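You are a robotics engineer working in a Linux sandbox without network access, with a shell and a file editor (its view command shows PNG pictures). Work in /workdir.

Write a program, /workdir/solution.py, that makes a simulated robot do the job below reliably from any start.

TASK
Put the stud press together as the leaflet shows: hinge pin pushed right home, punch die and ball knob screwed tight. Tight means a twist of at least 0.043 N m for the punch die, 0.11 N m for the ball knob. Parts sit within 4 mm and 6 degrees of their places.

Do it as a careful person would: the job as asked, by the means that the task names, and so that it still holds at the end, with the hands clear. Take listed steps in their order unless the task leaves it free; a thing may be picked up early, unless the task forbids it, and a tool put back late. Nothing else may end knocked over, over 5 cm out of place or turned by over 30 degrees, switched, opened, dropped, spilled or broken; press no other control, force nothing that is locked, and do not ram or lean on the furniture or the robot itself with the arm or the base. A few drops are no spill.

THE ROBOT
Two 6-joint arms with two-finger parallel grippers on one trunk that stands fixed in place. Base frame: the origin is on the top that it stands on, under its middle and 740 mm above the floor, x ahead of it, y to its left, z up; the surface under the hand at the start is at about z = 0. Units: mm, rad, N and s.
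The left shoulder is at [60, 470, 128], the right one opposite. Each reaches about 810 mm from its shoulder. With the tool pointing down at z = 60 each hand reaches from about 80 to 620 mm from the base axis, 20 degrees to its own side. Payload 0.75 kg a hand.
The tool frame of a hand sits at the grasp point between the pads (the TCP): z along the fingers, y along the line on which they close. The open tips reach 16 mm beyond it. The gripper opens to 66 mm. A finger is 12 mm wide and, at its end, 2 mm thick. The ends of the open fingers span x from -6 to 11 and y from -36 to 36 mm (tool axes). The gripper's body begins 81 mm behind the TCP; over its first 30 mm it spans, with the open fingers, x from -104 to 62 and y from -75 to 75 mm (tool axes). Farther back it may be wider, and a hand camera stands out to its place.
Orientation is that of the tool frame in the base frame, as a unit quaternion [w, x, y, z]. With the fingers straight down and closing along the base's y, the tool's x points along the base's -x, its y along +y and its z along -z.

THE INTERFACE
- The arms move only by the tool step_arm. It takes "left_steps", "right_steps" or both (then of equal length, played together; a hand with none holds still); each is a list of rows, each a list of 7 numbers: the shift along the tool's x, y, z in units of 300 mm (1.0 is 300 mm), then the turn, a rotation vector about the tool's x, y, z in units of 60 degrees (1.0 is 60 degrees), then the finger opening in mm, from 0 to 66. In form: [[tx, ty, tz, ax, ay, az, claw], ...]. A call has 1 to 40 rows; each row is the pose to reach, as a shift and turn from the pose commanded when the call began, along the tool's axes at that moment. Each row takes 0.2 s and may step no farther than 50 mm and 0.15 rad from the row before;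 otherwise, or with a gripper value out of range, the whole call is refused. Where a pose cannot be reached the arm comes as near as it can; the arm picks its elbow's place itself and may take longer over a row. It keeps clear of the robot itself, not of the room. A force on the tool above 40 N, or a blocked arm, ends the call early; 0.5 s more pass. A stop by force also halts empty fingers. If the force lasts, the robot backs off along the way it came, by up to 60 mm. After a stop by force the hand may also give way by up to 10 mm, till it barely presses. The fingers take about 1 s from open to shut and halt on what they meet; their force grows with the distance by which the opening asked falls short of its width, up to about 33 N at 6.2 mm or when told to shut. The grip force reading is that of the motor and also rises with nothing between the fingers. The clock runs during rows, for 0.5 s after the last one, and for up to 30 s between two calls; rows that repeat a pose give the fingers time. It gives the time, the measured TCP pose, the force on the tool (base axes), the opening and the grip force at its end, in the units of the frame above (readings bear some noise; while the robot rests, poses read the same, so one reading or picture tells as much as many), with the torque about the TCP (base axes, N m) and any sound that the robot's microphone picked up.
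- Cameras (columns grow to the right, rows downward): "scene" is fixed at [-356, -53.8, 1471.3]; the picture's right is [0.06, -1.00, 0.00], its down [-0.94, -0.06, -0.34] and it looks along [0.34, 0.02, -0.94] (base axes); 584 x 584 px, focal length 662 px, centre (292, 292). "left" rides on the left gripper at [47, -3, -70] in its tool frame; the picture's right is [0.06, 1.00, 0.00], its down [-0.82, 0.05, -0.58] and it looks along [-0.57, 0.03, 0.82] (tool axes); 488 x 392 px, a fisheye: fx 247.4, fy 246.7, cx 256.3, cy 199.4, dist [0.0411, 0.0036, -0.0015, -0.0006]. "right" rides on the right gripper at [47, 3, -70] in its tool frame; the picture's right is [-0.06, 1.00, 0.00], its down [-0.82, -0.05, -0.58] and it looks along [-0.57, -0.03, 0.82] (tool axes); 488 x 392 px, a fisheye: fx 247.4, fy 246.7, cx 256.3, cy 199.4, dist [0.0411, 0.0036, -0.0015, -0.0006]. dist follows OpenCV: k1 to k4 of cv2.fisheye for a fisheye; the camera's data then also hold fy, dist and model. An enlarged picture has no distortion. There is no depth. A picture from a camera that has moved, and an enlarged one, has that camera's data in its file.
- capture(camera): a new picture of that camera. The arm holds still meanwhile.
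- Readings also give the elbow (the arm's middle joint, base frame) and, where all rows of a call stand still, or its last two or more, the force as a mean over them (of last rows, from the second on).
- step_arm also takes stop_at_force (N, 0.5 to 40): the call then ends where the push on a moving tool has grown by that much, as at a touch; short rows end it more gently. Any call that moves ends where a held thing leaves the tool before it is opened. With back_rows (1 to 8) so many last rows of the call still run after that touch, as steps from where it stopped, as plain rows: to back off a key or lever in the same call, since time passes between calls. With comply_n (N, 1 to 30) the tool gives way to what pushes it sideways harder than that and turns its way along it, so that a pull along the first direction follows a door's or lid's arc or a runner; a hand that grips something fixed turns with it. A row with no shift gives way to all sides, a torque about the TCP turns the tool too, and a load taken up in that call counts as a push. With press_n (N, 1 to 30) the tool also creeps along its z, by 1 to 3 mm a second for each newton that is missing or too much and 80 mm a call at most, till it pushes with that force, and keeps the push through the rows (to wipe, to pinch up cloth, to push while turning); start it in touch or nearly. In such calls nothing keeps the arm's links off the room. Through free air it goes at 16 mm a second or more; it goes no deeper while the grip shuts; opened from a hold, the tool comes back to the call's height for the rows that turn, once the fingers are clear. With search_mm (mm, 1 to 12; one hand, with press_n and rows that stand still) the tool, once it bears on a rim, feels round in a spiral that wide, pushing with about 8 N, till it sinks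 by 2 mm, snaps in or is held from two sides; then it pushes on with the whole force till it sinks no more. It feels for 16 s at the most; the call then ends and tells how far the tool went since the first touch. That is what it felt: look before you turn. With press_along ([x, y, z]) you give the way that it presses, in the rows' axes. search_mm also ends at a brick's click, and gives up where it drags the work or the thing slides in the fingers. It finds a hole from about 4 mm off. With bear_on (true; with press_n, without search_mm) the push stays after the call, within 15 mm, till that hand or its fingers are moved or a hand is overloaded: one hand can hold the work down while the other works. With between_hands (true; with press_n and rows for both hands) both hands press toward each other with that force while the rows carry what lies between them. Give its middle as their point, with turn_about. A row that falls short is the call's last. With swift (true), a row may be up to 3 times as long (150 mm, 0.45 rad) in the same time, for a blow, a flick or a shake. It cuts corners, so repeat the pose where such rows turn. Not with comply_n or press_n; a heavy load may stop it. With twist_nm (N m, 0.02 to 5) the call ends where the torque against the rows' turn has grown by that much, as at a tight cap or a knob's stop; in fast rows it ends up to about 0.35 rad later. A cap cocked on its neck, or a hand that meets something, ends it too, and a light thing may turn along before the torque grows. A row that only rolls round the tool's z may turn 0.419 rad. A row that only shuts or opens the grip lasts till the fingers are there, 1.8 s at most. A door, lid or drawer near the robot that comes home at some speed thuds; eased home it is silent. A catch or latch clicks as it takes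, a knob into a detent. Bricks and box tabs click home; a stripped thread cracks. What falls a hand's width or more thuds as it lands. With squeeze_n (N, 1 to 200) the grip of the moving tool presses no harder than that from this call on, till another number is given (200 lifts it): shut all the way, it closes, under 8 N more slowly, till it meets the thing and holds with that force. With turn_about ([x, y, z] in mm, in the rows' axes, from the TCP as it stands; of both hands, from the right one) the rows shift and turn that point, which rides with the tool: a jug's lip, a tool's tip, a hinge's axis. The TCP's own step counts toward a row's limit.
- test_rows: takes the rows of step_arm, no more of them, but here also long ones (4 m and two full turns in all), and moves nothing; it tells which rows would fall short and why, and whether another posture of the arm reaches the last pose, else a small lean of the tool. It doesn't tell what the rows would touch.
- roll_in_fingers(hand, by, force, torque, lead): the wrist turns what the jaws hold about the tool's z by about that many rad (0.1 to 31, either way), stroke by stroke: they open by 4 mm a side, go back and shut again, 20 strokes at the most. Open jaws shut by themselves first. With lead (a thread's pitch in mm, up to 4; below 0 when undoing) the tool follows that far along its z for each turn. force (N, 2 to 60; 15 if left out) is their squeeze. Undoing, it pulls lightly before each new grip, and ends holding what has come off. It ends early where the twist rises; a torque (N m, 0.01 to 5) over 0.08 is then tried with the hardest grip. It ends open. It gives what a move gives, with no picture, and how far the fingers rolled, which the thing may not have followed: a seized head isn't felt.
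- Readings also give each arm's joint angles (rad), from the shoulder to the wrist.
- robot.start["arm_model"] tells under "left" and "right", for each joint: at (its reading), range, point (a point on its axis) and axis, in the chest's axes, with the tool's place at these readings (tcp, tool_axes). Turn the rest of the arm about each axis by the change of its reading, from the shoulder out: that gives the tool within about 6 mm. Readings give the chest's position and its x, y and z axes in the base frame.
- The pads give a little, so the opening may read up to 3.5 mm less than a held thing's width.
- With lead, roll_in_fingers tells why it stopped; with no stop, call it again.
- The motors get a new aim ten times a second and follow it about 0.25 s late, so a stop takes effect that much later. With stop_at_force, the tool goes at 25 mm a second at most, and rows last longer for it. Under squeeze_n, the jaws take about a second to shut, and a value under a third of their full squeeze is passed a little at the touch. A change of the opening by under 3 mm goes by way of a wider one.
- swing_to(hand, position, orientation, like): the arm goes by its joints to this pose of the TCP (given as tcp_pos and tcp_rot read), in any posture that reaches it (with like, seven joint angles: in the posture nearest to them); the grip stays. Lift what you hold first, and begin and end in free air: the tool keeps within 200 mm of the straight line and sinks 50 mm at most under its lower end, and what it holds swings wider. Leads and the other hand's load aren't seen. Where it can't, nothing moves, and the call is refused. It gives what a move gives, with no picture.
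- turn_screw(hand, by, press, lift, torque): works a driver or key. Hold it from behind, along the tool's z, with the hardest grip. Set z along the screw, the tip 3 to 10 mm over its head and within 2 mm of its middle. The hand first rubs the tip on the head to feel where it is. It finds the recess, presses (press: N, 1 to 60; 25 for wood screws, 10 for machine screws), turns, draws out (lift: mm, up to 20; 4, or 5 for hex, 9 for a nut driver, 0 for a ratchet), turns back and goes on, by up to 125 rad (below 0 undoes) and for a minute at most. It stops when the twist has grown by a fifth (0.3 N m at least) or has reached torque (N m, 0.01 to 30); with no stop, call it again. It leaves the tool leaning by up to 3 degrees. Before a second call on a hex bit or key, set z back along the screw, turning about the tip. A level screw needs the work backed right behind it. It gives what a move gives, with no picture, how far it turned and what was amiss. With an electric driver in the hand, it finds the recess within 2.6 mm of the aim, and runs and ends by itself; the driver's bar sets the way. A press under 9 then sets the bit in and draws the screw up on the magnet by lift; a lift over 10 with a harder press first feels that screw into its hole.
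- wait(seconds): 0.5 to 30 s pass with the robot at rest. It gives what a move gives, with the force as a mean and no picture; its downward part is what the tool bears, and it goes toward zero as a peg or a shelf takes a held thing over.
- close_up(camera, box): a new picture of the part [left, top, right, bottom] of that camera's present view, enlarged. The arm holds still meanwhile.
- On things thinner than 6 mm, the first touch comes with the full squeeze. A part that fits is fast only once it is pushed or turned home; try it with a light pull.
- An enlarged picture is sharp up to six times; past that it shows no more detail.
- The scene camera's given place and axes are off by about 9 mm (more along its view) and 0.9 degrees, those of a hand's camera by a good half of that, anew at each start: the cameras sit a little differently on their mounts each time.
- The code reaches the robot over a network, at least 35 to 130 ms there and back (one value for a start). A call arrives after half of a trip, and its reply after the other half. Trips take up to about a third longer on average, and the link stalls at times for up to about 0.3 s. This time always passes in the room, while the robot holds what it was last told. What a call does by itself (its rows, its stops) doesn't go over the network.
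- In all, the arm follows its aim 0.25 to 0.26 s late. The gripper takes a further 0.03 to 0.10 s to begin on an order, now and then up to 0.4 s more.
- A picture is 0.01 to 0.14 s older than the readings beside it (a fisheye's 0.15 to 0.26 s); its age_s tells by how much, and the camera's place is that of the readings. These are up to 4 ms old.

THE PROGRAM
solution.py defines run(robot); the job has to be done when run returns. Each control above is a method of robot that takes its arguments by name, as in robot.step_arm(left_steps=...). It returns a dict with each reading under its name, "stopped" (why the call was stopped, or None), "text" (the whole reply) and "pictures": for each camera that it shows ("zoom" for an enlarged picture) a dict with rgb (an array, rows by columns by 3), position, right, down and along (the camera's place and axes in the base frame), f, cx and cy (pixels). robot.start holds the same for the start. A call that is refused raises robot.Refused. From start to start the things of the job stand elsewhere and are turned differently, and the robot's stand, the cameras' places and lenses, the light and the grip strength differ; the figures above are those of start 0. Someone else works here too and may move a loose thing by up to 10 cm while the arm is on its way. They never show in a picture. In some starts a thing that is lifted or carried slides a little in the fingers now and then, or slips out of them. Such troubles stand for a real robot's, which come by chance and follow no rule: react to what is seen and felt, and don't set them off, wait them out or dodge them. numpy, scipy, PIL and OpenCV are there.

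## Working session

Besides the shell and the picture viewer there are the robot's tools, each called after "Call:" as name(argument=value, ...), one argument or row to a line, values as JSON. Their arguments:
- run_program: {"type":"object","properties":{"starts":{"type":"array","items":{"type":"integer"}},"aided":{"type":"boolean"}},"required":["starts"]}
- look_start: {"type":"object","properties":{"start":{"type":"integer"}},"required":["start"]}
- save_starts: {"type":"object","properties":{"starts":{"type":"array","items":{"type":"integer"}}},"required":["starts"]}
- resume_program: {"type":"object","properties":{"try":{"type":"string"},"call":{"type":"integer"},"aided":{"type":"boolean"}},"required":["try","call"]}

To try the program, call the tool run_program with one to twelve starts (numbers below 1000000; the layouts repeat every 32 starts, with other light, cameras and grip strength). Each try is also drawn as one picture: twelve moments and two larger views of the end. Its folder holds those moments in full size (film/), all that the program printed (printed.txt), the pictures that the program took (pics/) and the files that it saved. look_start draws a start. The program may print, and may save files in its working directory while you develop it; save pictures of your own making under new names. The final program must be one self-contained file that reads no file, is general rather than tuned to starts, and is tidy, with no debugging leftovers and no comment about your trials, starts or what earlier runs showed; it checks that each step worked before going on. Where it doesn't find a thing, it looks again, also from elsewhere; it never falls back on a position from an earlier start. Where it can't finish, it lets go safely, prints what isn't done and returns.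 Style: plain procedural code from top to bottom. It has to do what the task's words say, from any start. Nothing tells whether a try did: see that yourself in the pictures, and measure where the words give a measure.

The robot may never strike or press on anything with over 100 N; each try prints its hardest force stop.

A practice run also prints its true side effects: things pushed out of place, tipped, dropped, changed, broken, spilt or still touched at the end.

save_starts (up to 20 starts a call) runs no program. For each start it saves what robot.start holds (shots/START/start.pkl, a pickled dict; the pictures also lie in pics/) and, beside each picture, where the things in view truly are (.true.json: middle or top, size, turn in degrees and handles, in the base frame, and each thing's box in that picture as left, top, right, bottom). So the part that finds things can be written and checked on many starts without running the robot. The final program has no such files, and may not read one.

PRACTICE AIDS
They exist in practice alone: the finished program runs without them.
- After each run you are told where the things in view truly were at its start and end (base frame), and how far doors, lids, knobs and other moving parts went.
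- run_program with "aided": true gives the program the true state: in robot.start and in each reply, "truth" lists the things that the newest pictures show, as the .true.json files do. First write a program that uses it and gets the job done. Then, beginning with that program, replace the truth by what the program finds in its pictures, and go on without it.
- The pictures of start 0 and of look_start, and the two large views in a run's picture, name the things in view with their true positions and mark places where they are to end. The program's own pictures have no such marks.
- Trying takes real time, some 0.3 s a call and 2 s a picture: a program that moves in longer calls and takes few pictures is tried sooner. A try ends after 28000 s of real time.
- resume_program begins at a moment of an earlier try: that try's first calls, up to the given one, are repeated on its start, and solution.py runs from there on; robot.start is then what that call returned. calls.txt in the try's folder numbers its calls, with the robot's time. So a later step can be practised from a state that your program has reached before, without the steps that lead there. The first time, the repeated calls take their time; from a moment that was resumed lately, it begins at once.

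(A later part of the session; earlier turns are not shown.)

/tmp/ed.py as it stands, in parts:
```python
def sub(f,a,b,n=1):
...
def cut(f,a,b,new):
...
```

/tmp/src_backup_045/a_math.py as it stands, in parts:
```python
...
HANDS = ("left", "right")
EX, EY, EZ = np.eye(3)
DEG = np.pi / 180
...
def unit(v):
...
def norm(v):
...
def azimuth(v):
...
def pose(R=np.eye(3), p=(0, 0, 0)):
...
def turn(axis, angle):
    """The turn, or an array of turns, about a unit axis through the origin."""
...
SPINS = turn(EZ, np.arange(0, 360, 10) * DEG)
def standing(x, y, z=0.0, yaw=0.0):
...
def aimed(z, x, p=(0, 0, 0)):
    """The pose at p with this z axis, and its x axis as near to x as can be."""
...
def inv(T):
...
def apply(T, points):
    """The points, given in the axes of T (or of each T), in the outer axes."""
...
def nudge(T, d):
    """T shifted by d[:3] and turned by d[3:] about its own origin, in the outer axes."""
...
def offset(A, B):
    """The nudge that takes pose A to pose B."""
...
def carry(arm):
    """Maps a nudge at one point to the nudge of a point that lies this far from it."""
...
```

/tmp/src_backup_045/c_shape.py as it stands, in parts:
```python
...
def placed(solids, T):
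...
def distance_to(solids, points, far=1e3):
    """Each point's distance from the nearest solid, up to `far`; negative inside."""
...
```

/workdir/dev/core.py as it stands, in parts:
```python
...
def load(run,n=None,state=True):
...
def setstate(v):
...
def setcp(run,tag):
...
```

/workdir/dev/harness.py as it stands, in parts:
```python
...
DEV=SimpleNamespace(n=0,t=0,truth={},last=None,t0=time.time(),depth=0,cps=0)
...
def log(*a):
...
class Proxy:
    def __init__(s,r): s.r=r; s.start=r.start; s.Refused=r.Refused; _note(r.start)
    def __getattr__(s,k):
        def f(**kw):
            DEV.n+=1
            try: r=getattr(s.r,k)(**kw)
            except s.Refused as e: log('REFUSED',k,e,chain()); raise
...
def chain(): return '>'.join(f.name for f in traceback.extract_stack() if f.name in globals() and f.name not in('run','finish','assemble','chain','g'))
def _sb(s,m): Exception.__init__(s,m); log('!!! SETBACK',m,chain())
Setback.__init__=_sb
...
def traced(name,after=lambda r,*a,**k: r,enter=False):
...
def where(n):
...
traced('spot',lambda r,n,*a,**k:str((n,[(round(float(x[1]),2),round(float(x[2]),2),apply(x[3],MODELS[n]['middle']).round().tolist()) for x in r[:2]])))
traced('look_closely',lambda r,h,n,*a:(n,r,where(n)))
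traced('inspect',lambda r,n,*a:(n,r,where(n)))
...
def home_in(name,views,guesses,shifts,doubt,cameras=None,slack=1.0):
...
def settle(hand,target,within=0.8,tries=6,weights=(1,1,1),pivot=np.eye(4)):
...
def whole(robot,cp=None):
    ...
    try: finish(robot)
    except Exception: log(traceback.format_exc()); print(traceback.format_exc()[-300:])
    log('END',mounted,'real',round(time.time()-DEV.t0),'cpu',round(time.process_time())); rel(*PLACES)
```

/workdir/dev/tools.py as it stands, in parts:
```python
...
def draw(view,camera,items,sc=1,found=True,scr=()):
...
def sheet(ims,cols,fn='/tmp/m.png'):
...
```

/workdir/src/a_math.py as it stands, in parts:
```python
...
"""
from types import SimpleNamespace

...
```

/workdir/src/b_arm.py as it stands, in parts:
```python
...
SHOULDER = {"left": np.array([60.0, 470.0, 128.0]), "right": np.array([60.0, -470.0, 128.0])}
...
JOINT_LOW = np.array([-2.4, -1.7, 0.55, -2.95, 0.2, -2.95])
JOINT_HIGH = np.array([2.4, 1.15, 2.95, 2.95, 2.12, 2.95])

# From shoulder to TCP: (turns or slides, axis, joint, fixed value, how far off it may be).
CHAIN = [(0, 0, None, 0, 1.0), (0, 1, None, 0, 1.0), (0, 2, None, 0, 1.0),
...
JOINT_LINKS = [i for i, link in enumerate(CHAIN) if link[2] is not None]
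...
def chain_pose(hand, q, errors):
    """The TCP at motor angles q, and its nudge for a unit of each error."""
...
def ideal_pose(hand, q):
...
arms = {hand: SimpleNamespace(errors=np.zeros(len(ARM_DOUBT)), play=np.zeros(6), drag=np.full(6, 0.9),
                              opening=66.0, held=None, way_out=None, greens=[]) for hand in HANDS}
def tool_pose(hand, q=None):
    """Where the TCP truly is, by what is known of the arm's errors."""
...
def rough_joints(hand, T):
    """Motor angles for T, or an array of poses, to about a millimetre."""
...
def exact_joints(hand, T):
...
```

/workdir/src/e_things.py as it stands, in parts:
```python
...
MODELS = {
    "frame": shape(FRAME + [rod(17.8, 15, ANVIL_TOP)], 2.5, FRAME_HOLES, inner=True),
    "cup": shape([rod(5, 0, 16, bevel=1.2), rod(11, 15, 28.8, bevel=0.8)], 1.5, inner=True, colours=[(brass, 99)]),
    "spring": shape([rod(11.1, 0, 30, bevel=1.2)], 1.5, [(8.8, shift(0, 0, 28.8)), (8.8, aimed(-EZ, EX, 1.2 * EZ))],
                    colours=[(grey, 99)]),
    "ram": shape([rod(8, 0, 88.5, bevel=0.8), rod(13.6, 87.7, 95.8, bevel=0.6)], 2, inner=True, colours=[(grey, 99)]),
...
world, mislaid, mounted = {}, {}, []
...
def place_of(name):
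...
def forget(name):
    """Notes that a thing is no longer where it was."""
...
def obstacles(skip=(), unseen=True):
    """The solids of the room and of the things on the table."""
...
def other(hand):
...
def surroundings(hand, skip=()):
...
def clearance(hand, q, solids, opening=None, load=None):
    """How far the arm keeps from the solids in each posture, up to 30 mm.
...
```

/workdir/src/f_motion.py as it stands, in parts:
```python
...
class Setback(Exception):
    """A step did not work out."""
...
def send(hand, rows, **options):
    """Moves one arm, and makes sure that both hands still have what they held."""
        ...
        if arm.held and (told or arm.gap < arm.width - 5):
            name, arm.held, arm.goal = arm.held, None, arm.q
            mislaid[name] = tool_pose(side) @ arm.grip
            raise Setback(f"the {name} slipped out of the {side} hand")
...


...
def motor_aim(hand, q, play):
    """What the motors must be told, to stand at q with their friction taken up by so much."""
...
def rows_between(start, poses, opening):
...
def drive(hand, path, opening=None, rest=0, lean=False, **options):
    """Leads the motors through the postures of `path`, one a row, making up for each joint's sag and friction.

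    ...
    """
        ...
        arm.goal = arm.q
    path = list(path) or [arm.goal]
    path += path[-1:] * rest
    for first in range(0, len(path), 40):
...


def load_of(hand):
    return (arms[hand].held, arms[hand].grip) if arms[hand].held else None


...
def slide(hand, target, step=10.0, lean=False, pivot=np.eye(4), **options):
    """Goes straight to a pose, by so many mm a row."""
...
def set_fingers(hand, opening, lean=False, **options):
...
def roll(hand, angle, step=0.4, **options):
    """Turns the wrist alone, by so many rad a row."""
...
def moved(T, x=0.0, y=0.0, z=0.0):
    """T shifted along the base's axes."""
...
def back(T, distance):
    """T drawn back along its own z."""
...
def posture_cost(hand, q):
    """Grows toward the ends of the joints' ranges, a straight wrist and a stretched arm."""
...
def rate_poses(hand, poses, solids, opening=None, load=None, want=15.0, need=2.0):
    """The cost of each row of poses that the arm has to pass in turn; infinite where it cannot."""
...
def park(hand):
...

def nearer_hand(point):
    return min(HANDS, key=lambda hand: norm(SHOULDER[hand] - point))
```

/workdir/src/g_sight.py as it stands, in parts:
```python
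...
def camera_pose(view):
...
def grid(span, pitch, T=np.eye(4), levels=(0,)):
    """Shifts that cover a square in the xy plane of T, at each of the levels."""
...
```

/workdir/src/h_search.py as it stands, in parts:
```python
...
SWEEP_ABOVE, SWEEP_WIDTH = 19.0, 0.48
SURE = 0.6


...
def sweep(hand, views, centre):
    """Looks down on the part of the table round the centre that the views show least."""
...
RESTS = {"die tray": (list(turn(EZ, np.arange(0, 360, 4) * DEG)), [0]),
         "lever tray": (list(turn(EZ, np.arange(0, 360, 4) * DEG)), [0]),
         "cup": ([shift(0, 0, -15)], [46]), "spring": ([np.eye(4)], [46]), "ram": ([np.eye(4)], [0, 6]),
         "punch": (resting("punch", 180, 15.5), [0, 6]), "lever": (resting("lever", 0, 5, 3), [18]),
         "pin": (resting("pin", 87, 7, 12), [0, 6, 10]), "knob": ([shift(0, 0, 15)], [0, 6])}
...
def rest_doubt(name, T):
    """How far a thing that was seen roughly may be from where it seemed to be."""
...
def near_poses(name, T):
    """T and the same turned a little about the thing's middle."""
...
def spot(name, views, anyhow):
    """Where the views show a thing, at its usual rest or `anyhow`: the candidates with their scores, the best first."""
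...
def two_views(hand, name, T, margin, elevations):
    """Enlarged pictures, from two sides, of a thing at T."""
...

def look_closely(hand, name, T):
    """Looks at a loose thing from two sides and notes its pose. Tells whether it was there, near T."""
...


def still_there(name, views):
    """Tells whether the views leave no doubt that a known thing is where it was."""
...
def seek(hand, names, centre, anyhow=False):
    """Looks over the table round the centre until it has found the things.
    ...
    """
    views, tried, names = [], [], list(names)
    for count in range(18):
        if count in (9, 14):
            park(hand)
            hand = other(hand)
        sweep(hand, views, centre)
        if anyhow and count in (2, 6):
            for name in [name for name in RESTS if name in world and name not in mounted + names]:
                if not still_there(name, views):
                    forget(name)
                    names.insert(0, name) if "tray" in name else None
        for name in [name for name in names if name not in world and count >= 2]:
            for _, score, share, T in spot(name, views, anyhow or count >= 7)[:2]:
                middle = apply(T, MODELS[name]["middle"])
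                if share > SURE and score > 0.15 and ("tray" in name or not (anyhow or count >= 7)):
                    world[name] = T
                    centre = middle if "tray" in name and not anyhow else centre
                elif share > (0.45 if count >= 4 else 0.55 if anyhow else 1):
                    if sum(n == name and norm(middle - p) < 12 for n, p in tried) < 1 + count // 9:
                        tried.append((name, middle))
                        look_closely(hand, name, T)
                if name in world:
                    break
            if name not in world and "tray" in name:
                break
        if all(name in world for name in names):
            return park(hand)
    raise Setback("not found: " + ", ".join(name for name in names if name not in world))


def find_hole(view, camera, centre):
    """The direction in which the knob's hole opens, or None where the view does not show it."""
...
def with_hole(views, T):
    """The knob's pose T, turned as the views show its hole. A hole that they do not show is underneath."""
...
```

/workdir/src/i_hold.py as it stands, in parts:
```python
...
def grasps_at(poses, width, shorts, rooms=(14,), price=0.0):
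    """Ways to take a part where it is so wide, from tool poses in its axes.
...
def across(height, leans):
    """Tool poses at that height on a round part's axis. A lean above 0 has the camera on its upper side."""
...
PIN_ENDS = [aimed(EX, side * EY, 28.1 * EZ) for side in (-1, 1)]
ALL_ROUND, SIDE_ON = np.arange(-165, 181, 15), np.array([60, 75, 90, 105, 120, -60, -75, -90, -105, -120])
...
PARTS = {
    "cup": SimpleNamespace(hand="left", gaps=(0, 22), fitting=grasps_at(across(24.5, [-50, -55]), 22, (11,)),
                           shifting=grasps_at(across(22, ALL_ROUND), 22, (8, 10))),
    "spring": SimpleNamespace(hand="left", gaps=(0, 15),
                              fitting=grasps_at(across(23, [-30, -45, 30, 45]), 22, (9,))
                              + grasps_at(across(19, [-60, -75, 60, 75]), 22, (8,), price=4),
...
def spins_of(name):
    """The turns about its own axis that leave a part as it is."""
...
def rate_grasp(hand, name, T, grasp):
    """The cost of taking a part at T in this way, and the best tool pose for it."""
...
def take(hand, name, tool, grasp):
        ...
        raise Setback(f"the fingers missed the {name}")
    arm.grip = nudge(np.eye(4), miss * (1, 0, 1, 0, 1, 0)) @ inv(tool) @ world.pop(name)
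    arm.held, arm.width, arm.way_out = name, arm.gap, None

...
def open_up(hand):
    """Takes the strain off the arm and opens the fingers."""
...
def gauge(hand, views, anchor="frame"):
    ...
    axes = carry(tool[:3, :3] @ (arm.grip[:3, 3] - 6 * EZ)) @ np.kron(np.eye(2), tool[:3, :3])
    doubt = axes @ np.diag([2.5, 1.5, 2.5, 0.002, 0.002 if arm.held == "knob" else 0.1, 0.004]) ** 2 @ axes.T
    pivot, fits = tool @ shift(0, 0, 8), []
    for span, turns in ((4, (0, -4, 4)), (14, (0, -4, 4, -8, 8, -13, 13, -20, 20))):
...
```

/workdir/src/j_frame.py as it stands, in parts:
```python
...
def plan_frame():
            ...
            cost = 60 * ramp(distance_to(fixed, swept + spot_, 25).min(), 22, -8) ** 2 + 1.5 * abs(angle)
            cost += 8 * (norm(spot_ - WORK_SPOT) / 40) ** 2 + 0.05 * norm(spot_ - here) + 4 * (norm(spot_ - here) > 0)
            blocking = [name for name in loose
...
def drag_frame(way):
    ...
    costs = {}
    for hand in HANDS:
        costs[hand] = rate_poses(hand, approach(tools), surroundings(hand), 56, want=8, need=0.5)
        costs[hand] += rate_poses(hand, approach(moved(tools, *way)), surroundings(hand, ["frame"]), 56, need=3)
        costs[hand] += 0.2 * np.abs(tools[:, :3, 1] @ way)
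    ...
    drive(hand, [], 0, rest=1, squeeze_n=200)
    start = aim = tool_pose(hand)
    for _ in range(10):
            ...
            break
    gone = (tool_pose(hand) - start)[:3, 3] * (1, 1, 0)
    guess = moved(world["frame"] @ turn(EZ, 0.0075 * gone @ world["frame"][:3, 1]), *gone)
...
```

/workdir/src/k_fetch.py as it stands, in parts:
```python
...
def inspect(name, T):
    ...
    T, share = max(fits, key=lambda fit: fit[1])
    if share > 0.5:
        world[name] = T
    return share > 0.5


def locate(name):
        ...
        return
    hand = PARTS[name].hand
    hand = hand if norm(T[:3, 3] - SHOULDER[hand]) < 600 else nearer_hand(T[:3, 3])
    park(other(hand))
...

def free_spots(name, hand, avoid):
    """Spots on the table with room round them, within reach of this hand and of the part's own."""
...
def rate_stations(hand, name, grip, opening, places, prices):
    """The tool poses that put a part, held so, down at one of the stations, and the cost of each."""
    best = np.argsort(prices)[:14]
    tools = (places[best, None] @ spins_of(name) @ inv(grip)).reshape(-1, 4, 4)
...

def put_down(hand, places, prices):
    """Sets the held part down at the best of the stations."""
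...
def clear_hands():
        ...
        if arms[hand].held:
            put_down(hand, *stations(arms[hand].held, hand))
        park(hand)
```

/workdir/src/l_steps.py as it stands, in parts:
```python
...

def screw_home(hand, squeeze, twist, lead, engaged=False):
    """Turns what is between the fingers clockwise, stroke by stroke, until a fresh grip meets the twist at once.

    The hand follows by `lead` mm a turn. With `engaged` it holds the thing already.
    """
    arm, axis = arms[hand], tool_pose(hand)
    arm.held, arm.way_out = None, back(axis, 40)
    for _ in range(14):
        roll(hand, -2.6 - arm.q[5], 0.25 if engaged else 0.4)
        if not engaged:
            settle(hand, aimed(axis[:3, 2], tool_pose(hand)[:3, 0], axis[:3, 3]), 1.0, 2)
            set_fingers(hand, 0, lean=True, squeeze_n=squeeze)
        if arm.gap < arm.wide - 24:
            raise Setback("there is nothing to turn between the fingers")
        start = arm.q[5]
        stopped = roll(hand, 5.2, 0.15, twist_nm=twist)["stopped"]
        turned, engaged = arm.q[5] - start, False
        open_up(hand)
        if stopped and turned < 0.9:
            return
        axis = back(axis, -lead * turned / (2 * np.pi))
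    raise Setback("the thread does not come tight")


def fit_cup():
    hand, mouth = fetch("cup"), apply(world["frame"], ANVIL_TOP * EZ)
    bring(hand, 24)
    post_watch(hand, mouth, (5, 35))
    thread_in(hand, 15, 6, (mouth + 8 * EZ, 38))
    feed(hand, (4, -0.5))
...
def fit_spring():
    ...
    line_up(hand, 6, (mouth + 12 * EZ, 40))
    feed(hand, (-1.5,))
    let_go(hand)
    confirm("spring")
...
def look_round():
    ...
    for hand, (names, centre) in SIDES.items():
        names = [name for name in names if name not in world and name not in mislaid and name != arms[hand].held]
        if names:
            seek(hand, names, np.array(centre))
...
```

```bash
cd /workdir && cp -r src /tmp/src_046 && python3 - <<'E'
exec(open('dev/ed.py').read())
cut('src/f_motion.py','    path = list(path) or [arm.goal]\n','def load_of','''    aims, play, path = [motor_aim(hand, arm.goal, arm.play)], arm.play, list(path) or [arm.goal]
    for q in path + path[-1:] * rest:
        play, arm.goal = np.clip(play + (q - arm.goal) / 5e-4, -1, 1), q
        aim = motor_aim(hand, q, play)
        step = offset(ideal_pose(hand, aims[-1]), ideal_pose(hand, aim))
        aims += list(np.linspace(aims[-1], aim, int(max(norm(step[:3]) / 46, norm(step[3:]) / 0.138)) + 2)[1:])
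    arm.play, arm.swing, poses = play, play - arm.play, ideal_pose(hand, np.array(aims))
    for first in range(0, len(poses) - 1, 40):
        reply = send(hand, rows_between(poses[first], poses[first + 1:first + 41], arm.opening), **options)
        if reply["stopped"]:
            arm.goal, arm.play = arm.q, np.zeros(6)
            break
    return reply


def pushing(hand, T, force, point):
    """The posture to aim at, so that the soft arm has its tool at T and pushes with this force (N) at this point."""
    q = exact_joints(hand, T)
    rates = carry(point - T[:3, 3]) @ chain_pose(hand, q, arms[hand].errors)[1][:, JOINT_LINKS]
    return q + force @ rates[:3] / 1000 / STIFFNESS


''')
sub('src/f_motion.py','''            name, arm.held, arm.goal = arm.held, None, arm.q
''','''            name, arm.held = arm.held, None
            arms[hand].goal, arm.goal = arms[hand].q, arm.q
''')
sub('src/b_arm.py','''JOINT_HIGH = np.array([2.4, 1.15, 2.95, 2.95, 2.12, 2.95])
''','''JOINT_HIGH = np.array([2.4, 1.15, 2.95, 2.95, 2.12, 2.95])
STIFFNESS = np.array([65.0, 265.0, 227.0, 32.0, 55.0, 10.4])  # N m / rad
''')
# acceptance
sub('src/h_search.py','SURE = 0.6\n','''
# The share of its outline that two close views must show for a part to count as seen.
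SURE = {"cup": 0.55, "spring": 0.42, "ram": 0.55, "punch": 0.42, "lever": 0.62, "pin": 0.52, "knob": 0.6}
''')
cut('src/h_search.py','def look_closely','def still_there','''def look_closely(name, T):
    """Looks at a loose part from two sides and notes its pose. Tells whether it was there, near T."""
    hand = PARTS[name].hand
    hand = hand if norm((T[:3, 3] - SHOULDER[hand])[:2]) < 590 else nearer_hand(T[:3, 3])
    park(other(hand))
    views = two_views(hand, name, T, 18, (35, 88))
    T, share = home_in(name, views, near_poses(name, T), grid(8, 1.6, levels=(-4, -2, 0, 2, 4)), rest_doubt(name, T))
    if share > SURE[name]:
        world[name] = with_hole(views, T) if name == "knob" else T
    return share > SURE[name]


''')
cut('src/h_search.py','    views, tried, names = [], [], list(names)','def find_hole','''    views, tried, names = [], [], list(names)
    for count in range(18):
        hand = other(hand) if count in (7, 11, 15) else hand
        park(other(hand))
        sweep(hand, views, centre)
        if anyhow and count in (2, 6):
            gone = [name for name in RESTS if name in world and name not in mounted + names and not still_there(name, views)]
            names = [name for name in gone if "tray" in name] + names
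            for name in gone:
                forget(name)
        for name in [name for name in names if name not in world and count >= 2]:
            for _, score, share, T in spot(name, views, anyhow or count >= 7)[:2]:
                middle = apply(T, MODELS[name]["middle"])
                if share > 0.6 and score > 0.15 and ("tray" in name or not (anyhow or count >= 7)):
                    world[name] = T
                    centre = middle if "tray" in name and not anyhow else centre
                elif name in PARTS and share > (0.42 if count >= 4 else 0.55 if anyhow else 1):
                    if sum(n == name and norm(middle - p) < 12 for n, p in tried) < 1 + count // 9:
                        tried.append((name, middle))
                        with suppress(Setback):
                            look_closely(name, T)
                if name in world:
                    break
            if name not in world and "tray" in name:
                break
        if all(name in world for name in names):
            return park_both()
    raise Setback("not found: " + ", ".join(name for name in names if name not in world))


''')
sub('src/a_math.py','from types import','from contextlib import suppress\nfrom types import')
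sub('src/f_motion.py','def nearer_hand','''def park_both():
    for hand in HANDS:
        park(hand)


def nearer_hand''')
sub('src/j_frame.py','''            for hand in HANDS:
                park(hand)
''','''            park_both()
''')
sub('src/k_fetch.py','''    if share > 0.5:
        world[name] = T
    return share > 0.5
''','''    if share > min(SURE[name], 0.5):
        world[name] = T
    return share > min(SURE[name], 0.5)
''')
cut('src/k_fetch.py','''    hand = PARTS[name].hand
    hand = hand if''','def free_spots','''    resting_there = distance_to(obstacles([name], False), apply(T, MODELS[name]["edges"][:, :3]), 10).min() < 7
    if not (resting_there and any(look_closely(name, T) for _ in range(2))):
        forget(name)
        seek(nearer_hand(T[:3, 3]), [name], T[:3, 3] * (1, 1, 0), anyhow=True)


''')
cut('src/k_fetch.py','    best = np.argsort(prices)[:14]','def put_down','''    best, solids = np.argsort(prices)[:14], surroundings(hand, [name, other(hand)])
    for rise in (0, 3.5, 7):
        tools = moved(places[best, None] @ spins_of(name) @ inv(grip), z=rise).reshape(-1, 4, 4)
        ways = np.stack([tools, moved(tools, z=25), back(tools, 40)], 1)
        cost = rate_poses(hand, ways, solids, opening, want=8, need=-1.5)
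        if np.isfinite(cost).any():
            break
    return tools, cost + 5 * rise + np.repeat(prices[best], len(spins_of(name)))


''')
sub('src/k_fetch.py','''            put_down(hand, *stations(arms[hand].held, hand))
''','''            places, prices = stations(arms[hand].held, hand)
            origin = arms[hand].origin
            if off_place(arms[hand].held, origin)[0] > 25:
                places, prices = np.array([origin, *places]), np.append(prices.min(initial=50) - 1, prices)
            put_down(hand, places, prices)
''')
sub('src/i_hold.py','''    arm.grip = nudge(np.eye(4), miss * (1, 0, 1, 0, 1, 0)) @ inv(tool) @ world.pop(name)
''','''    arm.origin = world.pop(name)
    arm.grip = nudge(np.eye(4), miss * (1, 0, 1, 0, 1, 0)) @ inv(tool) @ arm.origin
''')
sub('src/i_hold.py','''    doubt = axes @ np.diag([2.5, 1.5, 2.5, 0.002, 0.002 if arm.held == "knob" else 0.1, 0.004]) ** 2 @ axes.T
''','''    swivel = {"knob": 0.002, "spring": 0.012}.get(arm.held, 0.1)
    doubt = axes @ np.diag([2.5, 1.5, 2.5, 0.002, swivel, 0.004]) ** 2 @ axes.T
''')
sub('src/l_steps.py','''    feed(hand, (-1.5,))
''','''    slide(hand, tool_for(hand, place_of("spring"), -1.5), 2.5)
''')
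cut('src/l_steps.py','def screw_home','def fit_cup','''def screw_home(hand, squeeze, twist, lead, engaged=False):
    """Turns what is between the fingers clockwise, stroke by stroke, until it has met the twist again and again.

    The hand follows by `lead` mm a turn. With `engaged` it holds the thing already.
    """
    arm, axis, firm = arms[hand], tool_pose(hand), 0
    arm.held, arm.way_out = None, back(axis, 40)
    for stroke in range(16):
        roll(hand, -2.6 - arm.q[5], 0.25 if engaged else 0.4)
        if not engaged:
            settle(hand, aimed(axis[:3, 2], tool_pose(hand)[:3, 0], axis[:3, 3]), 1.0, 2)
            set_fingers(hand, 0, lean=True, squeeze_n=squeeze)
        if arm.gap < arm.wide - 24:
            raise Setback("there is nothing to turn between the fingers")
        start = arm.q[5]
        stopped = roll(hand, 5.2, 0.15, twist_nm=twist)["stopped"]
        turned, met, engaged = arm.q[5] - start, -arm.torque @ axis[:3, 2] - WRIST_FRICTION, False
        open_up(hand)
        if stopped or (stroke >= 3 and met > twist):
            firm += 2 if turned < 0.9 else 1
        else:
            firm = max(firm - 1, 0)
        if firm >= 3:
            return
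        axis = back(axis, -lead * turned / (2 * np.pi))
    raise Setback("the thread does not come tight")


''')
sub('src/b_arm.py','# N m / rad\n','# N m / rad\nWRIST_FRICTION = 0.09  # N m\n')
sub('src/l_steps.py','''        names = [name for name in names if name not in world and name not in mislaid and name != arms[hand].held]
''','''        names = [name for name in names if name not in world and (name not in mislaid or "tray" in name)]
''')
cut('src/j_frame.py','    start = aim = tool_pose(hand)','    gone = (tool_pose','''    start, force = tool_pose(hand), 10.0
    for _ in range(12):
        here = tool_pose(hand)
        left = way - (here - start)[:3, 3] * (1, 1, 0)
        if norm(left) < 6 or force > 30 or arms[hand].gap < 30:
            break
        ahead = moved(start, *way - left + unit(left) * min(norm(left) - 3, 10))
        aim = pushing(hand, ahead, force * unit(left) + 4 * EZ, here[:3, 3])
        if drive(hand, np.linspace(arms[hand].goal, aim, 7)[1:], lean=True)["stopped"]:
            break
        force += 2.5 * (norm((tool_pose(hand) - here)[:3, 3]) < 5)
''')
sub('src/j_frame.py','4 * (norm(spot_ - here) > 0)','9 * (norm(spot_ - here) > 0)')
sub('dev/harness.py',"traced('look_closely',lambda r,h,n,*a:","traced('look_closely',lambda r,n,*a:")
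sub('dev/harness.py',"def _sb(s,m): Exception.__init__(s,m); log('!!! SETBACK',m,chain())","""class Abort(BaseException): pass
DEV.max_setbacks=4; DEV.max_t=2300; DEV.setbacks=0
def _sb(s,m):
    Exception.__init__(s,m); log('!!! SETBACK',m,chain()); DEV.setbacks+=1
    if DEV.setbacks>=DEV.max_setbacks: raise Abort('too many setbacks')""")
sub('dev/harness.py',"            DEV.n+=1\n","            if DEV.t>DEV.max_t: raise Abort('out of time')\n            DEV.n+=1\n")
sub('dev/harness.py',"    except Exception: log(traceback","    except Abort as e: log('ABORT',str(e)); print('ABORT',e); DEV.max_t=1e9\n    except Exception: log(traceback")
E
python3 dev/build.py && python3 dev/names.py; grep -n "pin" runs/046_start8/log.txt | grep -v "  fit" | cut -c1-220 | head -8; ls shots runs/*/cp_seen.pkl | tr '\n' ' '
```

```text
2458 lines
unused local R shape
unused local one shape
unused local other shape
unused local along find_edges
unused local tip hand_limbs
unused local root hand_limbs
unused local marks paced
unused local doubt find_leaflet
unused local lookup plan_search
unused local middle near_poses
unused local tilts near_poses
unused local level near_poses
unused local solids go_and_see
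unused local cameras inspect
unused local doubt inspect
unused local usual stations
unused local T restage
unused local tools fit_pin
long lines []
2:[34 100s] >> seek left ['die tray', 'cup', 'spring', 'ram', 'punch', 'pin'] [150, 230, 0]
19:[40 110s]  spot ('pin', [(0.1, 0.4, [89.0, 233.0, 16.0]), (0.08, 0.38, [62.0, 164.0, 16.0])])
24:[42 122s]  spot ('pin', [(0.15, 0.68, [188.0, 141.0, 15.0]), (0.12, 0.51, [166.0, 140.0, 12.0])])
203:[335 722s]  >> locate pin
205:[340 734s]   look_closely ['pin', True, [[188.0, 148.2, 12.4], 'z', [0.98, -0.06, 0.17], '', 'TRUE [185.0, 149.0, 13.0] in frame [-142.8, 98.4, 13.0] yaw 85.0 tilt 84']]
206:[340 734s]  choose_grasp ['pin', inf, '']
207:[340 734s]  >> restage pin
208:[340 734s]   !!! SETBACK there is no way to take the pin whole>fit_lever>stage>restage>_sb
runs/015_start0/cp_seen.pkl runs/015_start10/cp_seen.pkl runs/015_start11/cp_seen.pkl runs/015_start12/cp_seen.pkl runs/015_start13/cp_seen.pkl runs/015_start14/cp_seen.pkl runs/015_start5/cp_seen.pkl runs/015_start6/cp_seen.pkl runs/015_start7/cp_seen.pkl runs/015_start8/cp_seen.pkl runs/016_start1/cp_seen.pkl runs/016_start12/cp_seen.pkl runs/016_start14/cp_seen.pkl runs/016_start3/cp_seen.pkl runs/046_start0/cp_seen.pkl runs/046_start12/cp_seen.pkl runs/046_start14/cp_seen.pkl runs/046_start3/cp_seen.pkl runs/046_start8/cp_seen.pkl  shots: 0 1 10 11 12 13 14 15 2 3 4 5 6 7 8 9 
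```

```bash
cd /workdir && python3 dev/mont.py /tmp/m.png 2 1 runs/046_start8/fits/0338_pin.jpg runs/046_start8/fits/0340_pin.jpg 2>&1 | tail -1; cat dev/mont.py | head -12; ls runs/046_start8/fits | grep pin | head; cat shots/8/pics/*scene*.true.json | head -c 1500
```

```text
#!/usr/bin/env python3
"""mont.py out cols [scale] files... : contact sheet with file names"""
import sys,os
from PIL import Image, ImageDraw
out=sys.argv[1]; cols=int(sys.argv[2]); sc=float(sys.argv[3]); fs=sys.argv[4:]
ims=[Image.open(f).convert('RGB') for f in fs]
ims=[i.resize((int(i.width*sc),int(i.height*sc)),Image.LANCZOS) for i in ims]
w=max(i.width for i in ims); h=max(i.height for i in ims)
W=Image.new('RGB',(cols*w,((len(ims)+cols-1)//cols)*h))
for k,(i,f) in enumerate(zip(ims,fs)):
    ImageDraw.Draw(i).text((3,3),os.path.basename(f)[:-4],fill=(255,255,0)); W.paste(i,((k%cols)*w,(k//cols)*h))
W.save(out)
0036_pin.jpg
0038_pin.jpg
0042_pin.jpg
0338_pin.jpg
0340_pin.jpg
0353_pin.jpg
0355_pin.jpg
0370_pin.jpg
0372_pin.jpg
0374_pin.jpg
{"time_s": 0.0, "things": [{"name": "stud press frame", "centre": [215.0, 7.0, 105.0], "size": [104.0, 180.0, 211.0], "yaw": -96.0, "tilt": 0, "foot_top_z": [0.0, 211.0], "box": [310, 221, 428, 369]}, {"name": "cup die", "centre": [148.0, 245.0, 46.0], "size": [22.0, 22.0, 29.0], "yaw": -89.0, "tilt": 0, "foot_top_z": [31.0, 60.0], "box": [244, 239, 257, 253]}, {"name": "return spring", "centre": [149.0, 175.0, 61.0], "size": [23.0, 22.0, 30.0], "yaw": -89.0, "tilt": 0, "foot_top_z": [46.0, 76.0], "box": [267, 253, 282, 274]}, {"name": "ram", "centre": [128.0, 120.0, 48.0], "size": [27.0, 27.0, 96.0], "yaw": -81.0, "tilt": 0, "foot_top_z": [0.0, 96.0], "box": [275, 266, 292, 316]}, {"name": "press lever", "centre": [162.0, -271.0, 23.0], "size": [10.0, 59.0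, 215.0], "yaw": -59.0, "tilt": 90, "foot_top_z": [18.0, 28.0], "box": [455, 393, 498, 531]}, {"name": "hinge pin", "centre": [186.0, 143.0, 13.0], "size": [16.0, 16.0, 56.0], "yaw": 86.0, "tilt": 84, "foot_top_z": [-1.0, 26.0], "box": [290, 273, 319, 295]}, {"name": "punch die", "centre": [180.0, 405.0, 15.0], "size": [15.0, 15.0, 30.0], "yaw": -123.0, "tilt": 0, "foot_top_z": [0.0, 30.0], "box": [213, 203, 222, 217]}, {"name": "ball knob", "centre": [13.0, -102.0, 16.0], "size": [33.0, 33.0, 31.0], "yaw": -113.0, "tilt": 0, "foot_top_z": [0.0, 31.0], "box": [302, 422, 326, 446]}, {"name": "die tray", "centre": [164.0, 210.0, 29.0], "size": [160.0, 225.0, 58.0], "yaw": -89.0, "tilt": 0, "foot_top_z": [0.0, 58.0], "box": [2
```

View /tmp/m.png

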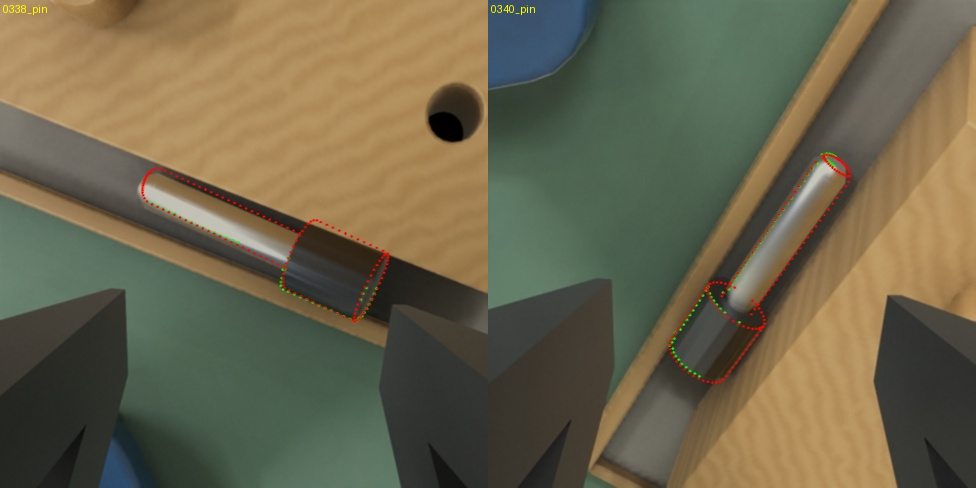

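```bash
cd /workdir && cat > /tmp/t1.py <<'E'
exec(open('/workdir/dev/core.py').read())
def test(tag):
    T=world['pin']; print(tag,'pin in tray',apply(inv(world['die tray']),apply(T,[[0,0,0],[0,0,56]])).round(1).tolist())
    opts={'ends':grasps_at(PIN_ENDS,56.2,(11,12.5,13.5)),
      'head':grasps_at([aimed(EX,s*EY,47.4*EZ) for s in (-1,1)],17.6,(20,),(12,8)),
      'shaft':grasps_at(across(26,[75,90,105,-75,-90,-105]),7.8,(12,13.5),(8,5))}
    for k,gs in opts.items():
      for hand in HANDS:
        out=[]
        for g in gs:
            tools=T@SPINS@g.pose; q=rough_joints(hand,tools); ok=np.isfinite(posture_cost(hand,q))&(tools[:,2,2]<-0.3)
            c=np.where(ok,clearance(hand,q,surroundings(hand,['pin',other(hand)]),g.opening),-99)
            i=c.argmax(); out.append((round(c[i],1),round(np.degrees(np.arccos(-tools[i,2,2]))),round(rate_grasp(hand,'pin',T,g)[0])if np.isfinite(rate_grasp(hand,'pin',T,g)[0]) else 'x',g.opening))
        print('  ',k,hand,str([tuple(float(x) if not isinstance(x,str) else x for x in o) for o in sorted(out,key=lambda o:-o[0])[:4]]))
load('046_start8',355); test(8)
setcp('015_start6','seen'); test(6)
E
python3 /tmp/t1.py
```

```text
8 pin in tray [[-2.1, -58.9, 7.4], [53.0, -62.7, 17.0]]
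   ends left [(-19.1, 12.0, 'x', 66.0), (-19.1, 12.0, 'x', 66.0), (-19.3, 12.0, 'x', 66.0), (-19.3, 12.0, 'x', 66.0)]
   ends right [(-13.9, 17.0, 'x', 66.0), (-14.6, 17.0, 'x', 66.0), (-15.6, 17.0, 'x', 66.0), (-35.4, 64.0, 'x', 66.0)]
   head left [(-9.8, 11.0, 'x', 25.6), (-10.0, 11.0, 'x', 29.6), (-12.7, 12.0, 'x', 25.6), (-13.1, 12.0, 'x', 29.6)]
   head right [(-16.4, 17.0, 'x', 29.6), (-16.4, 17.0, 'x', 25.6), (-37.5, 64.0, 'x', 29.6), (-37.5, 64.0, 'x', 25.6)]
   shaft left [(-8.6, 24.0, 'x', 12.8), (-8.6, 24.0, 'x', 12.8), (-9.1, 24.0, 'x', 12.8), (-9.1, 24.0, 'x', 12.8)]
   shaft right [(-12.8, 17.0, 'x', 12.8), (-12.8, 17.0, 'x', 12.8), (-13.0, 17.0, 'x', 15.8), (-13.0, 17.0, 'x', 15.8)]Traceback (most recent call last):
  File "/tmp/t1.py", line 16, in <module>
    setcp('015_start6','seen'); test(6)
                                ~~~~^^^
  File "/tmp/t1.py", line 3, in test
    T=world['pin']; print(tag,'pin in tray',apply(inv(world['die tray']),apply(T,[[0,0,0],[0,0,56]])).round(1).tolist())
      ~~~~~^^^^^^^
KeyError: 'pin'
```

```bash
cd /workdir && cat > /tmp/t1.py <<'E'
exec(open('/workdir/dev/core.py').read())
V=[load('046_start8',n) for n in (338,340)]
print(V[1]['truth']['die tray'],V[1]['truth']['pin'],world['die tray'][:3,3],azimuth(world['die tray'][:3,0])/DEG)
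d=pickle.load(open('/workdir/runs/046_start8/cp_seen.pkl','rb')); print(d['truth']['die tray'])
ims=[]
for v in V:
    setstate(v); ims.append(draw(v,camera_pose(v),[(MODELS['die tray'],world['die tray'])],1,False))
S=[load('046_start8',n,False) for n in (36,38)]
for v in S: ims.append(draw(v,camera_pose(v),[(MODELS['die tray'],world['die tray'])],1,False))
sheet(ims,2)
E
python3 /tmp/t1.py
```

```text
{'name': 'die tray', 'centre': [165.0, 217.0, 29.0], 'size': [160.0, 225.0, 58.0], 'yaw': -90.0, 'tilt': 0, 'foot_top_z': [0.0, 58.0]} {'name': 'hinge pin', 'centre': [185.0, 149.0, 13.0], 'size': [16.0, 16.0, 56.0], 'yaw': 85.0, 'tilt': 84, 'foot_top_z': [-1.0, 27.0]} [161.5  208.94   0.02] 0.23933920606474307
{'name': 'die tray', 'centre': [164.0, 210.0, 29.0], 'size': [160.0, 225.0, 58.0], 'yaw': -89.0, 'tilt': 0, 'foot_top_z': [0.0, 58.0]}
```

View /tmp/m.png

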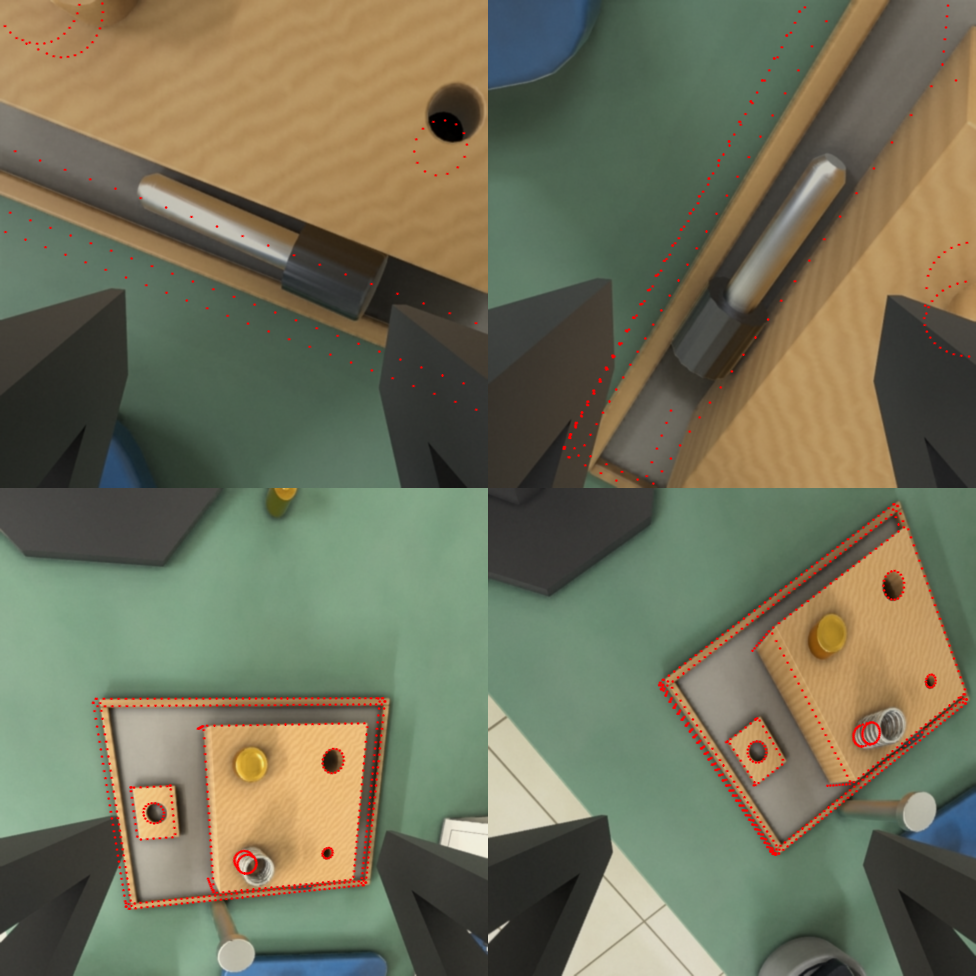

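```bash
cd /workdir && cat > /tmp/t1.py <<'E'
exec(open('/workdir/dev/core.py').read())
def test(tag):
    T=world['pin']; print(tag,'pin in tray',apply(inv(world['die tray']),apply(T,[[0,0,0],[0,0,56]])).round(1).tolist())
    opts={'ends':grasps_at(PIN_ENDS,56.2,(11,12.5,13.5)),
      'head':grasps_at([aimed(EX,s*EY,47.4*EZ) for s in (-1,1)],17.6,(20,),(12,8)),
      'shaft':grasps_at(across(26,[75,90,105,-75,-90,-105]),7.8,(12,13.5),(8,5)),
      'headx':grasps_at(across(47,SIDE_ON),15.7,(11,13,15),(8,5))}
    for k,gs in opts.items():
      for hand in HANDS[:1]:
        out=[]
        for g in gs:
            tools=T@SPINS@g.pose; q=rough_joints(hand,tools); ok=np.isfinite(posture_cost(hand,q))&(tools[:,2,2]<-0.3)
            c=np.where(ok,clearance(hand,q,surroundings(hand,['pin',other(hand)]),g.opening),-99)
            c2=np.where(ok,clearance(hand,q,placed(MODELS['die tray']['solids'],world['die tray']),g.opening),-99)
            i=c.argmax(); j=c2.argmax(); out.append((round(c[i],1),round(np.degrees(np.arccos(-tools[i,2,2]))),round(c2[j],1),round(np.degrees(np.arccos(-tools[j,2,2]))),min(rate_grasp(hand,'pin',T,g)[0],999)//1,g.opening))
        print('  ',k,hand,str([tuple(float(x) for x in o) for o in sorted(out,key=lambda o:-o[0])[:4]]))
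load('046_start8',355); world['die tray']=standing(165,217,0,0); world['pin']=moved(world['pin']@turn(EY,0),0,0.8,0)
world['pin']=world['die tray']@aimed((1,0,0.09),EZ,(-8,-67.7,10.2)); test(8)
for n in world: print(n,world[n][:3,3].round())
for s in range(16):
    t={x['name']:x for f in glob.glob(f'/workdir/shots/{s}/pics/*.true.json') for x in json.load(open(f))['things']}
    tr=standing(*t['die tray']['centre'][:2],0,(t['die tray']['yaw']+90)*DEG)
    print(s,[(n,apply(inv(tr),t[n]['centre']).round().tolist(),t[n]['tilt']) for n in ('hinge pin','punch die','ram') if n in t and np.all(np.abs(apply(inv(tr),t[n]['centre'])[:2])<(135,105))])
E
python3 /tmp/t1.py
```

```text
8 pin in tray [[-8.0, -67.7, 10.2], [47.8, -67.7, 15.2]]
   ends left [(-8.8, 5.0, -8.8, 5.0, 999.0, 66.0), (-8.8, 5.0, -8.8, 5.0, 999.0, 66.0), (-8.8, 5.0, -8.8, 5.0, 999.0, 66.0), (-11.5, 11.0, -0.2, 21.0, 999.0, 66.0)]
   head left [(-0.6, 11.0, -0.6, 11.0, 999.0, 29.6), (-0.6, 11.0, -0.6, 11.0, 999.0, 25.6), (-5.1, 5.0, 4.0, 21.0, 999.0, 25.6), (-5.3, 5.0, 4.0, 21.0, 999.0, 29.6)]
   shaft left [(-1.6, 31.0, -1.6, 31.0, 999.0, 12.8), (-2.4, 22.0, -1.6, 31.0, 999.0, 12.8), (-2.4, 31.0, -2.4, 31.0, 999.0, 12.8), (-2.9, 31.0, -2.9, 31.0, 999.0, 15.8)]
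   headx left [(-3.8, 53.0, -3.8, 53.0, 999.0, 20.7), (-3.9, 53.0, -3.9, 53.0, 999.0, 23.7), (-4.2, 41.0, -3.2, 50.0, 999.0, 20.7), (-4.3, 41.0, -4.1, 50.0, 999.0, 23.7)]
leaflet [353. -23.   0.]
die tray [165. 217.   0.]
pin [157. 149.  10.]
lever tray [ 144. -269.    0.]
lever [ 245. -219.   24.]
knob [  11. -101.   16.]
cup [208. -26.  20.]
spring [208. -26. 150.]
ram [208. -26.  92.]
punch [208. -26. 100.]
frame [208. -26.   0.]
0 [('punch die', [-71.0, 42.0, 21.0], 0)]
1 [('punch die', [-91.0, 55.0, 21.0], 0)]
2 []
3 [('punch die', [-57.0, -36.0, 21.0], 0), ('ram', [-63.0, -89.0, 48.0], 0)]
4 []
5 [('hinge pin', [81.0, -80.0, 14.0], 90), ('punch die', [-57.0, 27.0, 21.0], 0), ('ram', [92.0, 44.0, 54.0], 0)]
6 [('hinge pin', [32.0, -67.0, 13.0], 84), ('ram', [-13.0, -91.0, 48.0], 0)]
7 [('hinge pin', [115.0, -96.0, 7.0], 84), ('punch die', [-126.0, -41.0, 15.0], 0), ('ram', [122.0, 14.0, 48.0], 0)]
8 [('hinge pin', [21.0, -67.0, 13.0], 84), ('ram', [-38.0, -89.0, 48.0], 0)]
9 [('punch die', [-100.0, 40.0, 21.0], 0), ('ram', [-81.0, -60.0, 54.0], 0)]
10 [('punch die', [-113.0, 95.0, 15.0], 0), ('ram', [-122.0, -55.0, 48.0], 0)]
11 [('hinge pin', [113.0, -28.0, 14.0], 90), ('punch die', [-49.0, 20.0, 21.0], 0)]
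12 [('hinge pin', [33.0, -75.0, 16.0], 77)]
13 [('hinge pin', [87.0, -58.0, 14.0], 90), ('punch die', [-91.0, 33.0, 21.0], 0)]
14 [('hinge pin', [-6.0, -92.0, 11.0], 97)]
15 [('hinge pin', [119.0, 15.0, 13.0], 101), ('punch die', [-60.0, -32.0, 21.0], 0), ('ram', [51.0, 88.0, 48.0], 0)]
```

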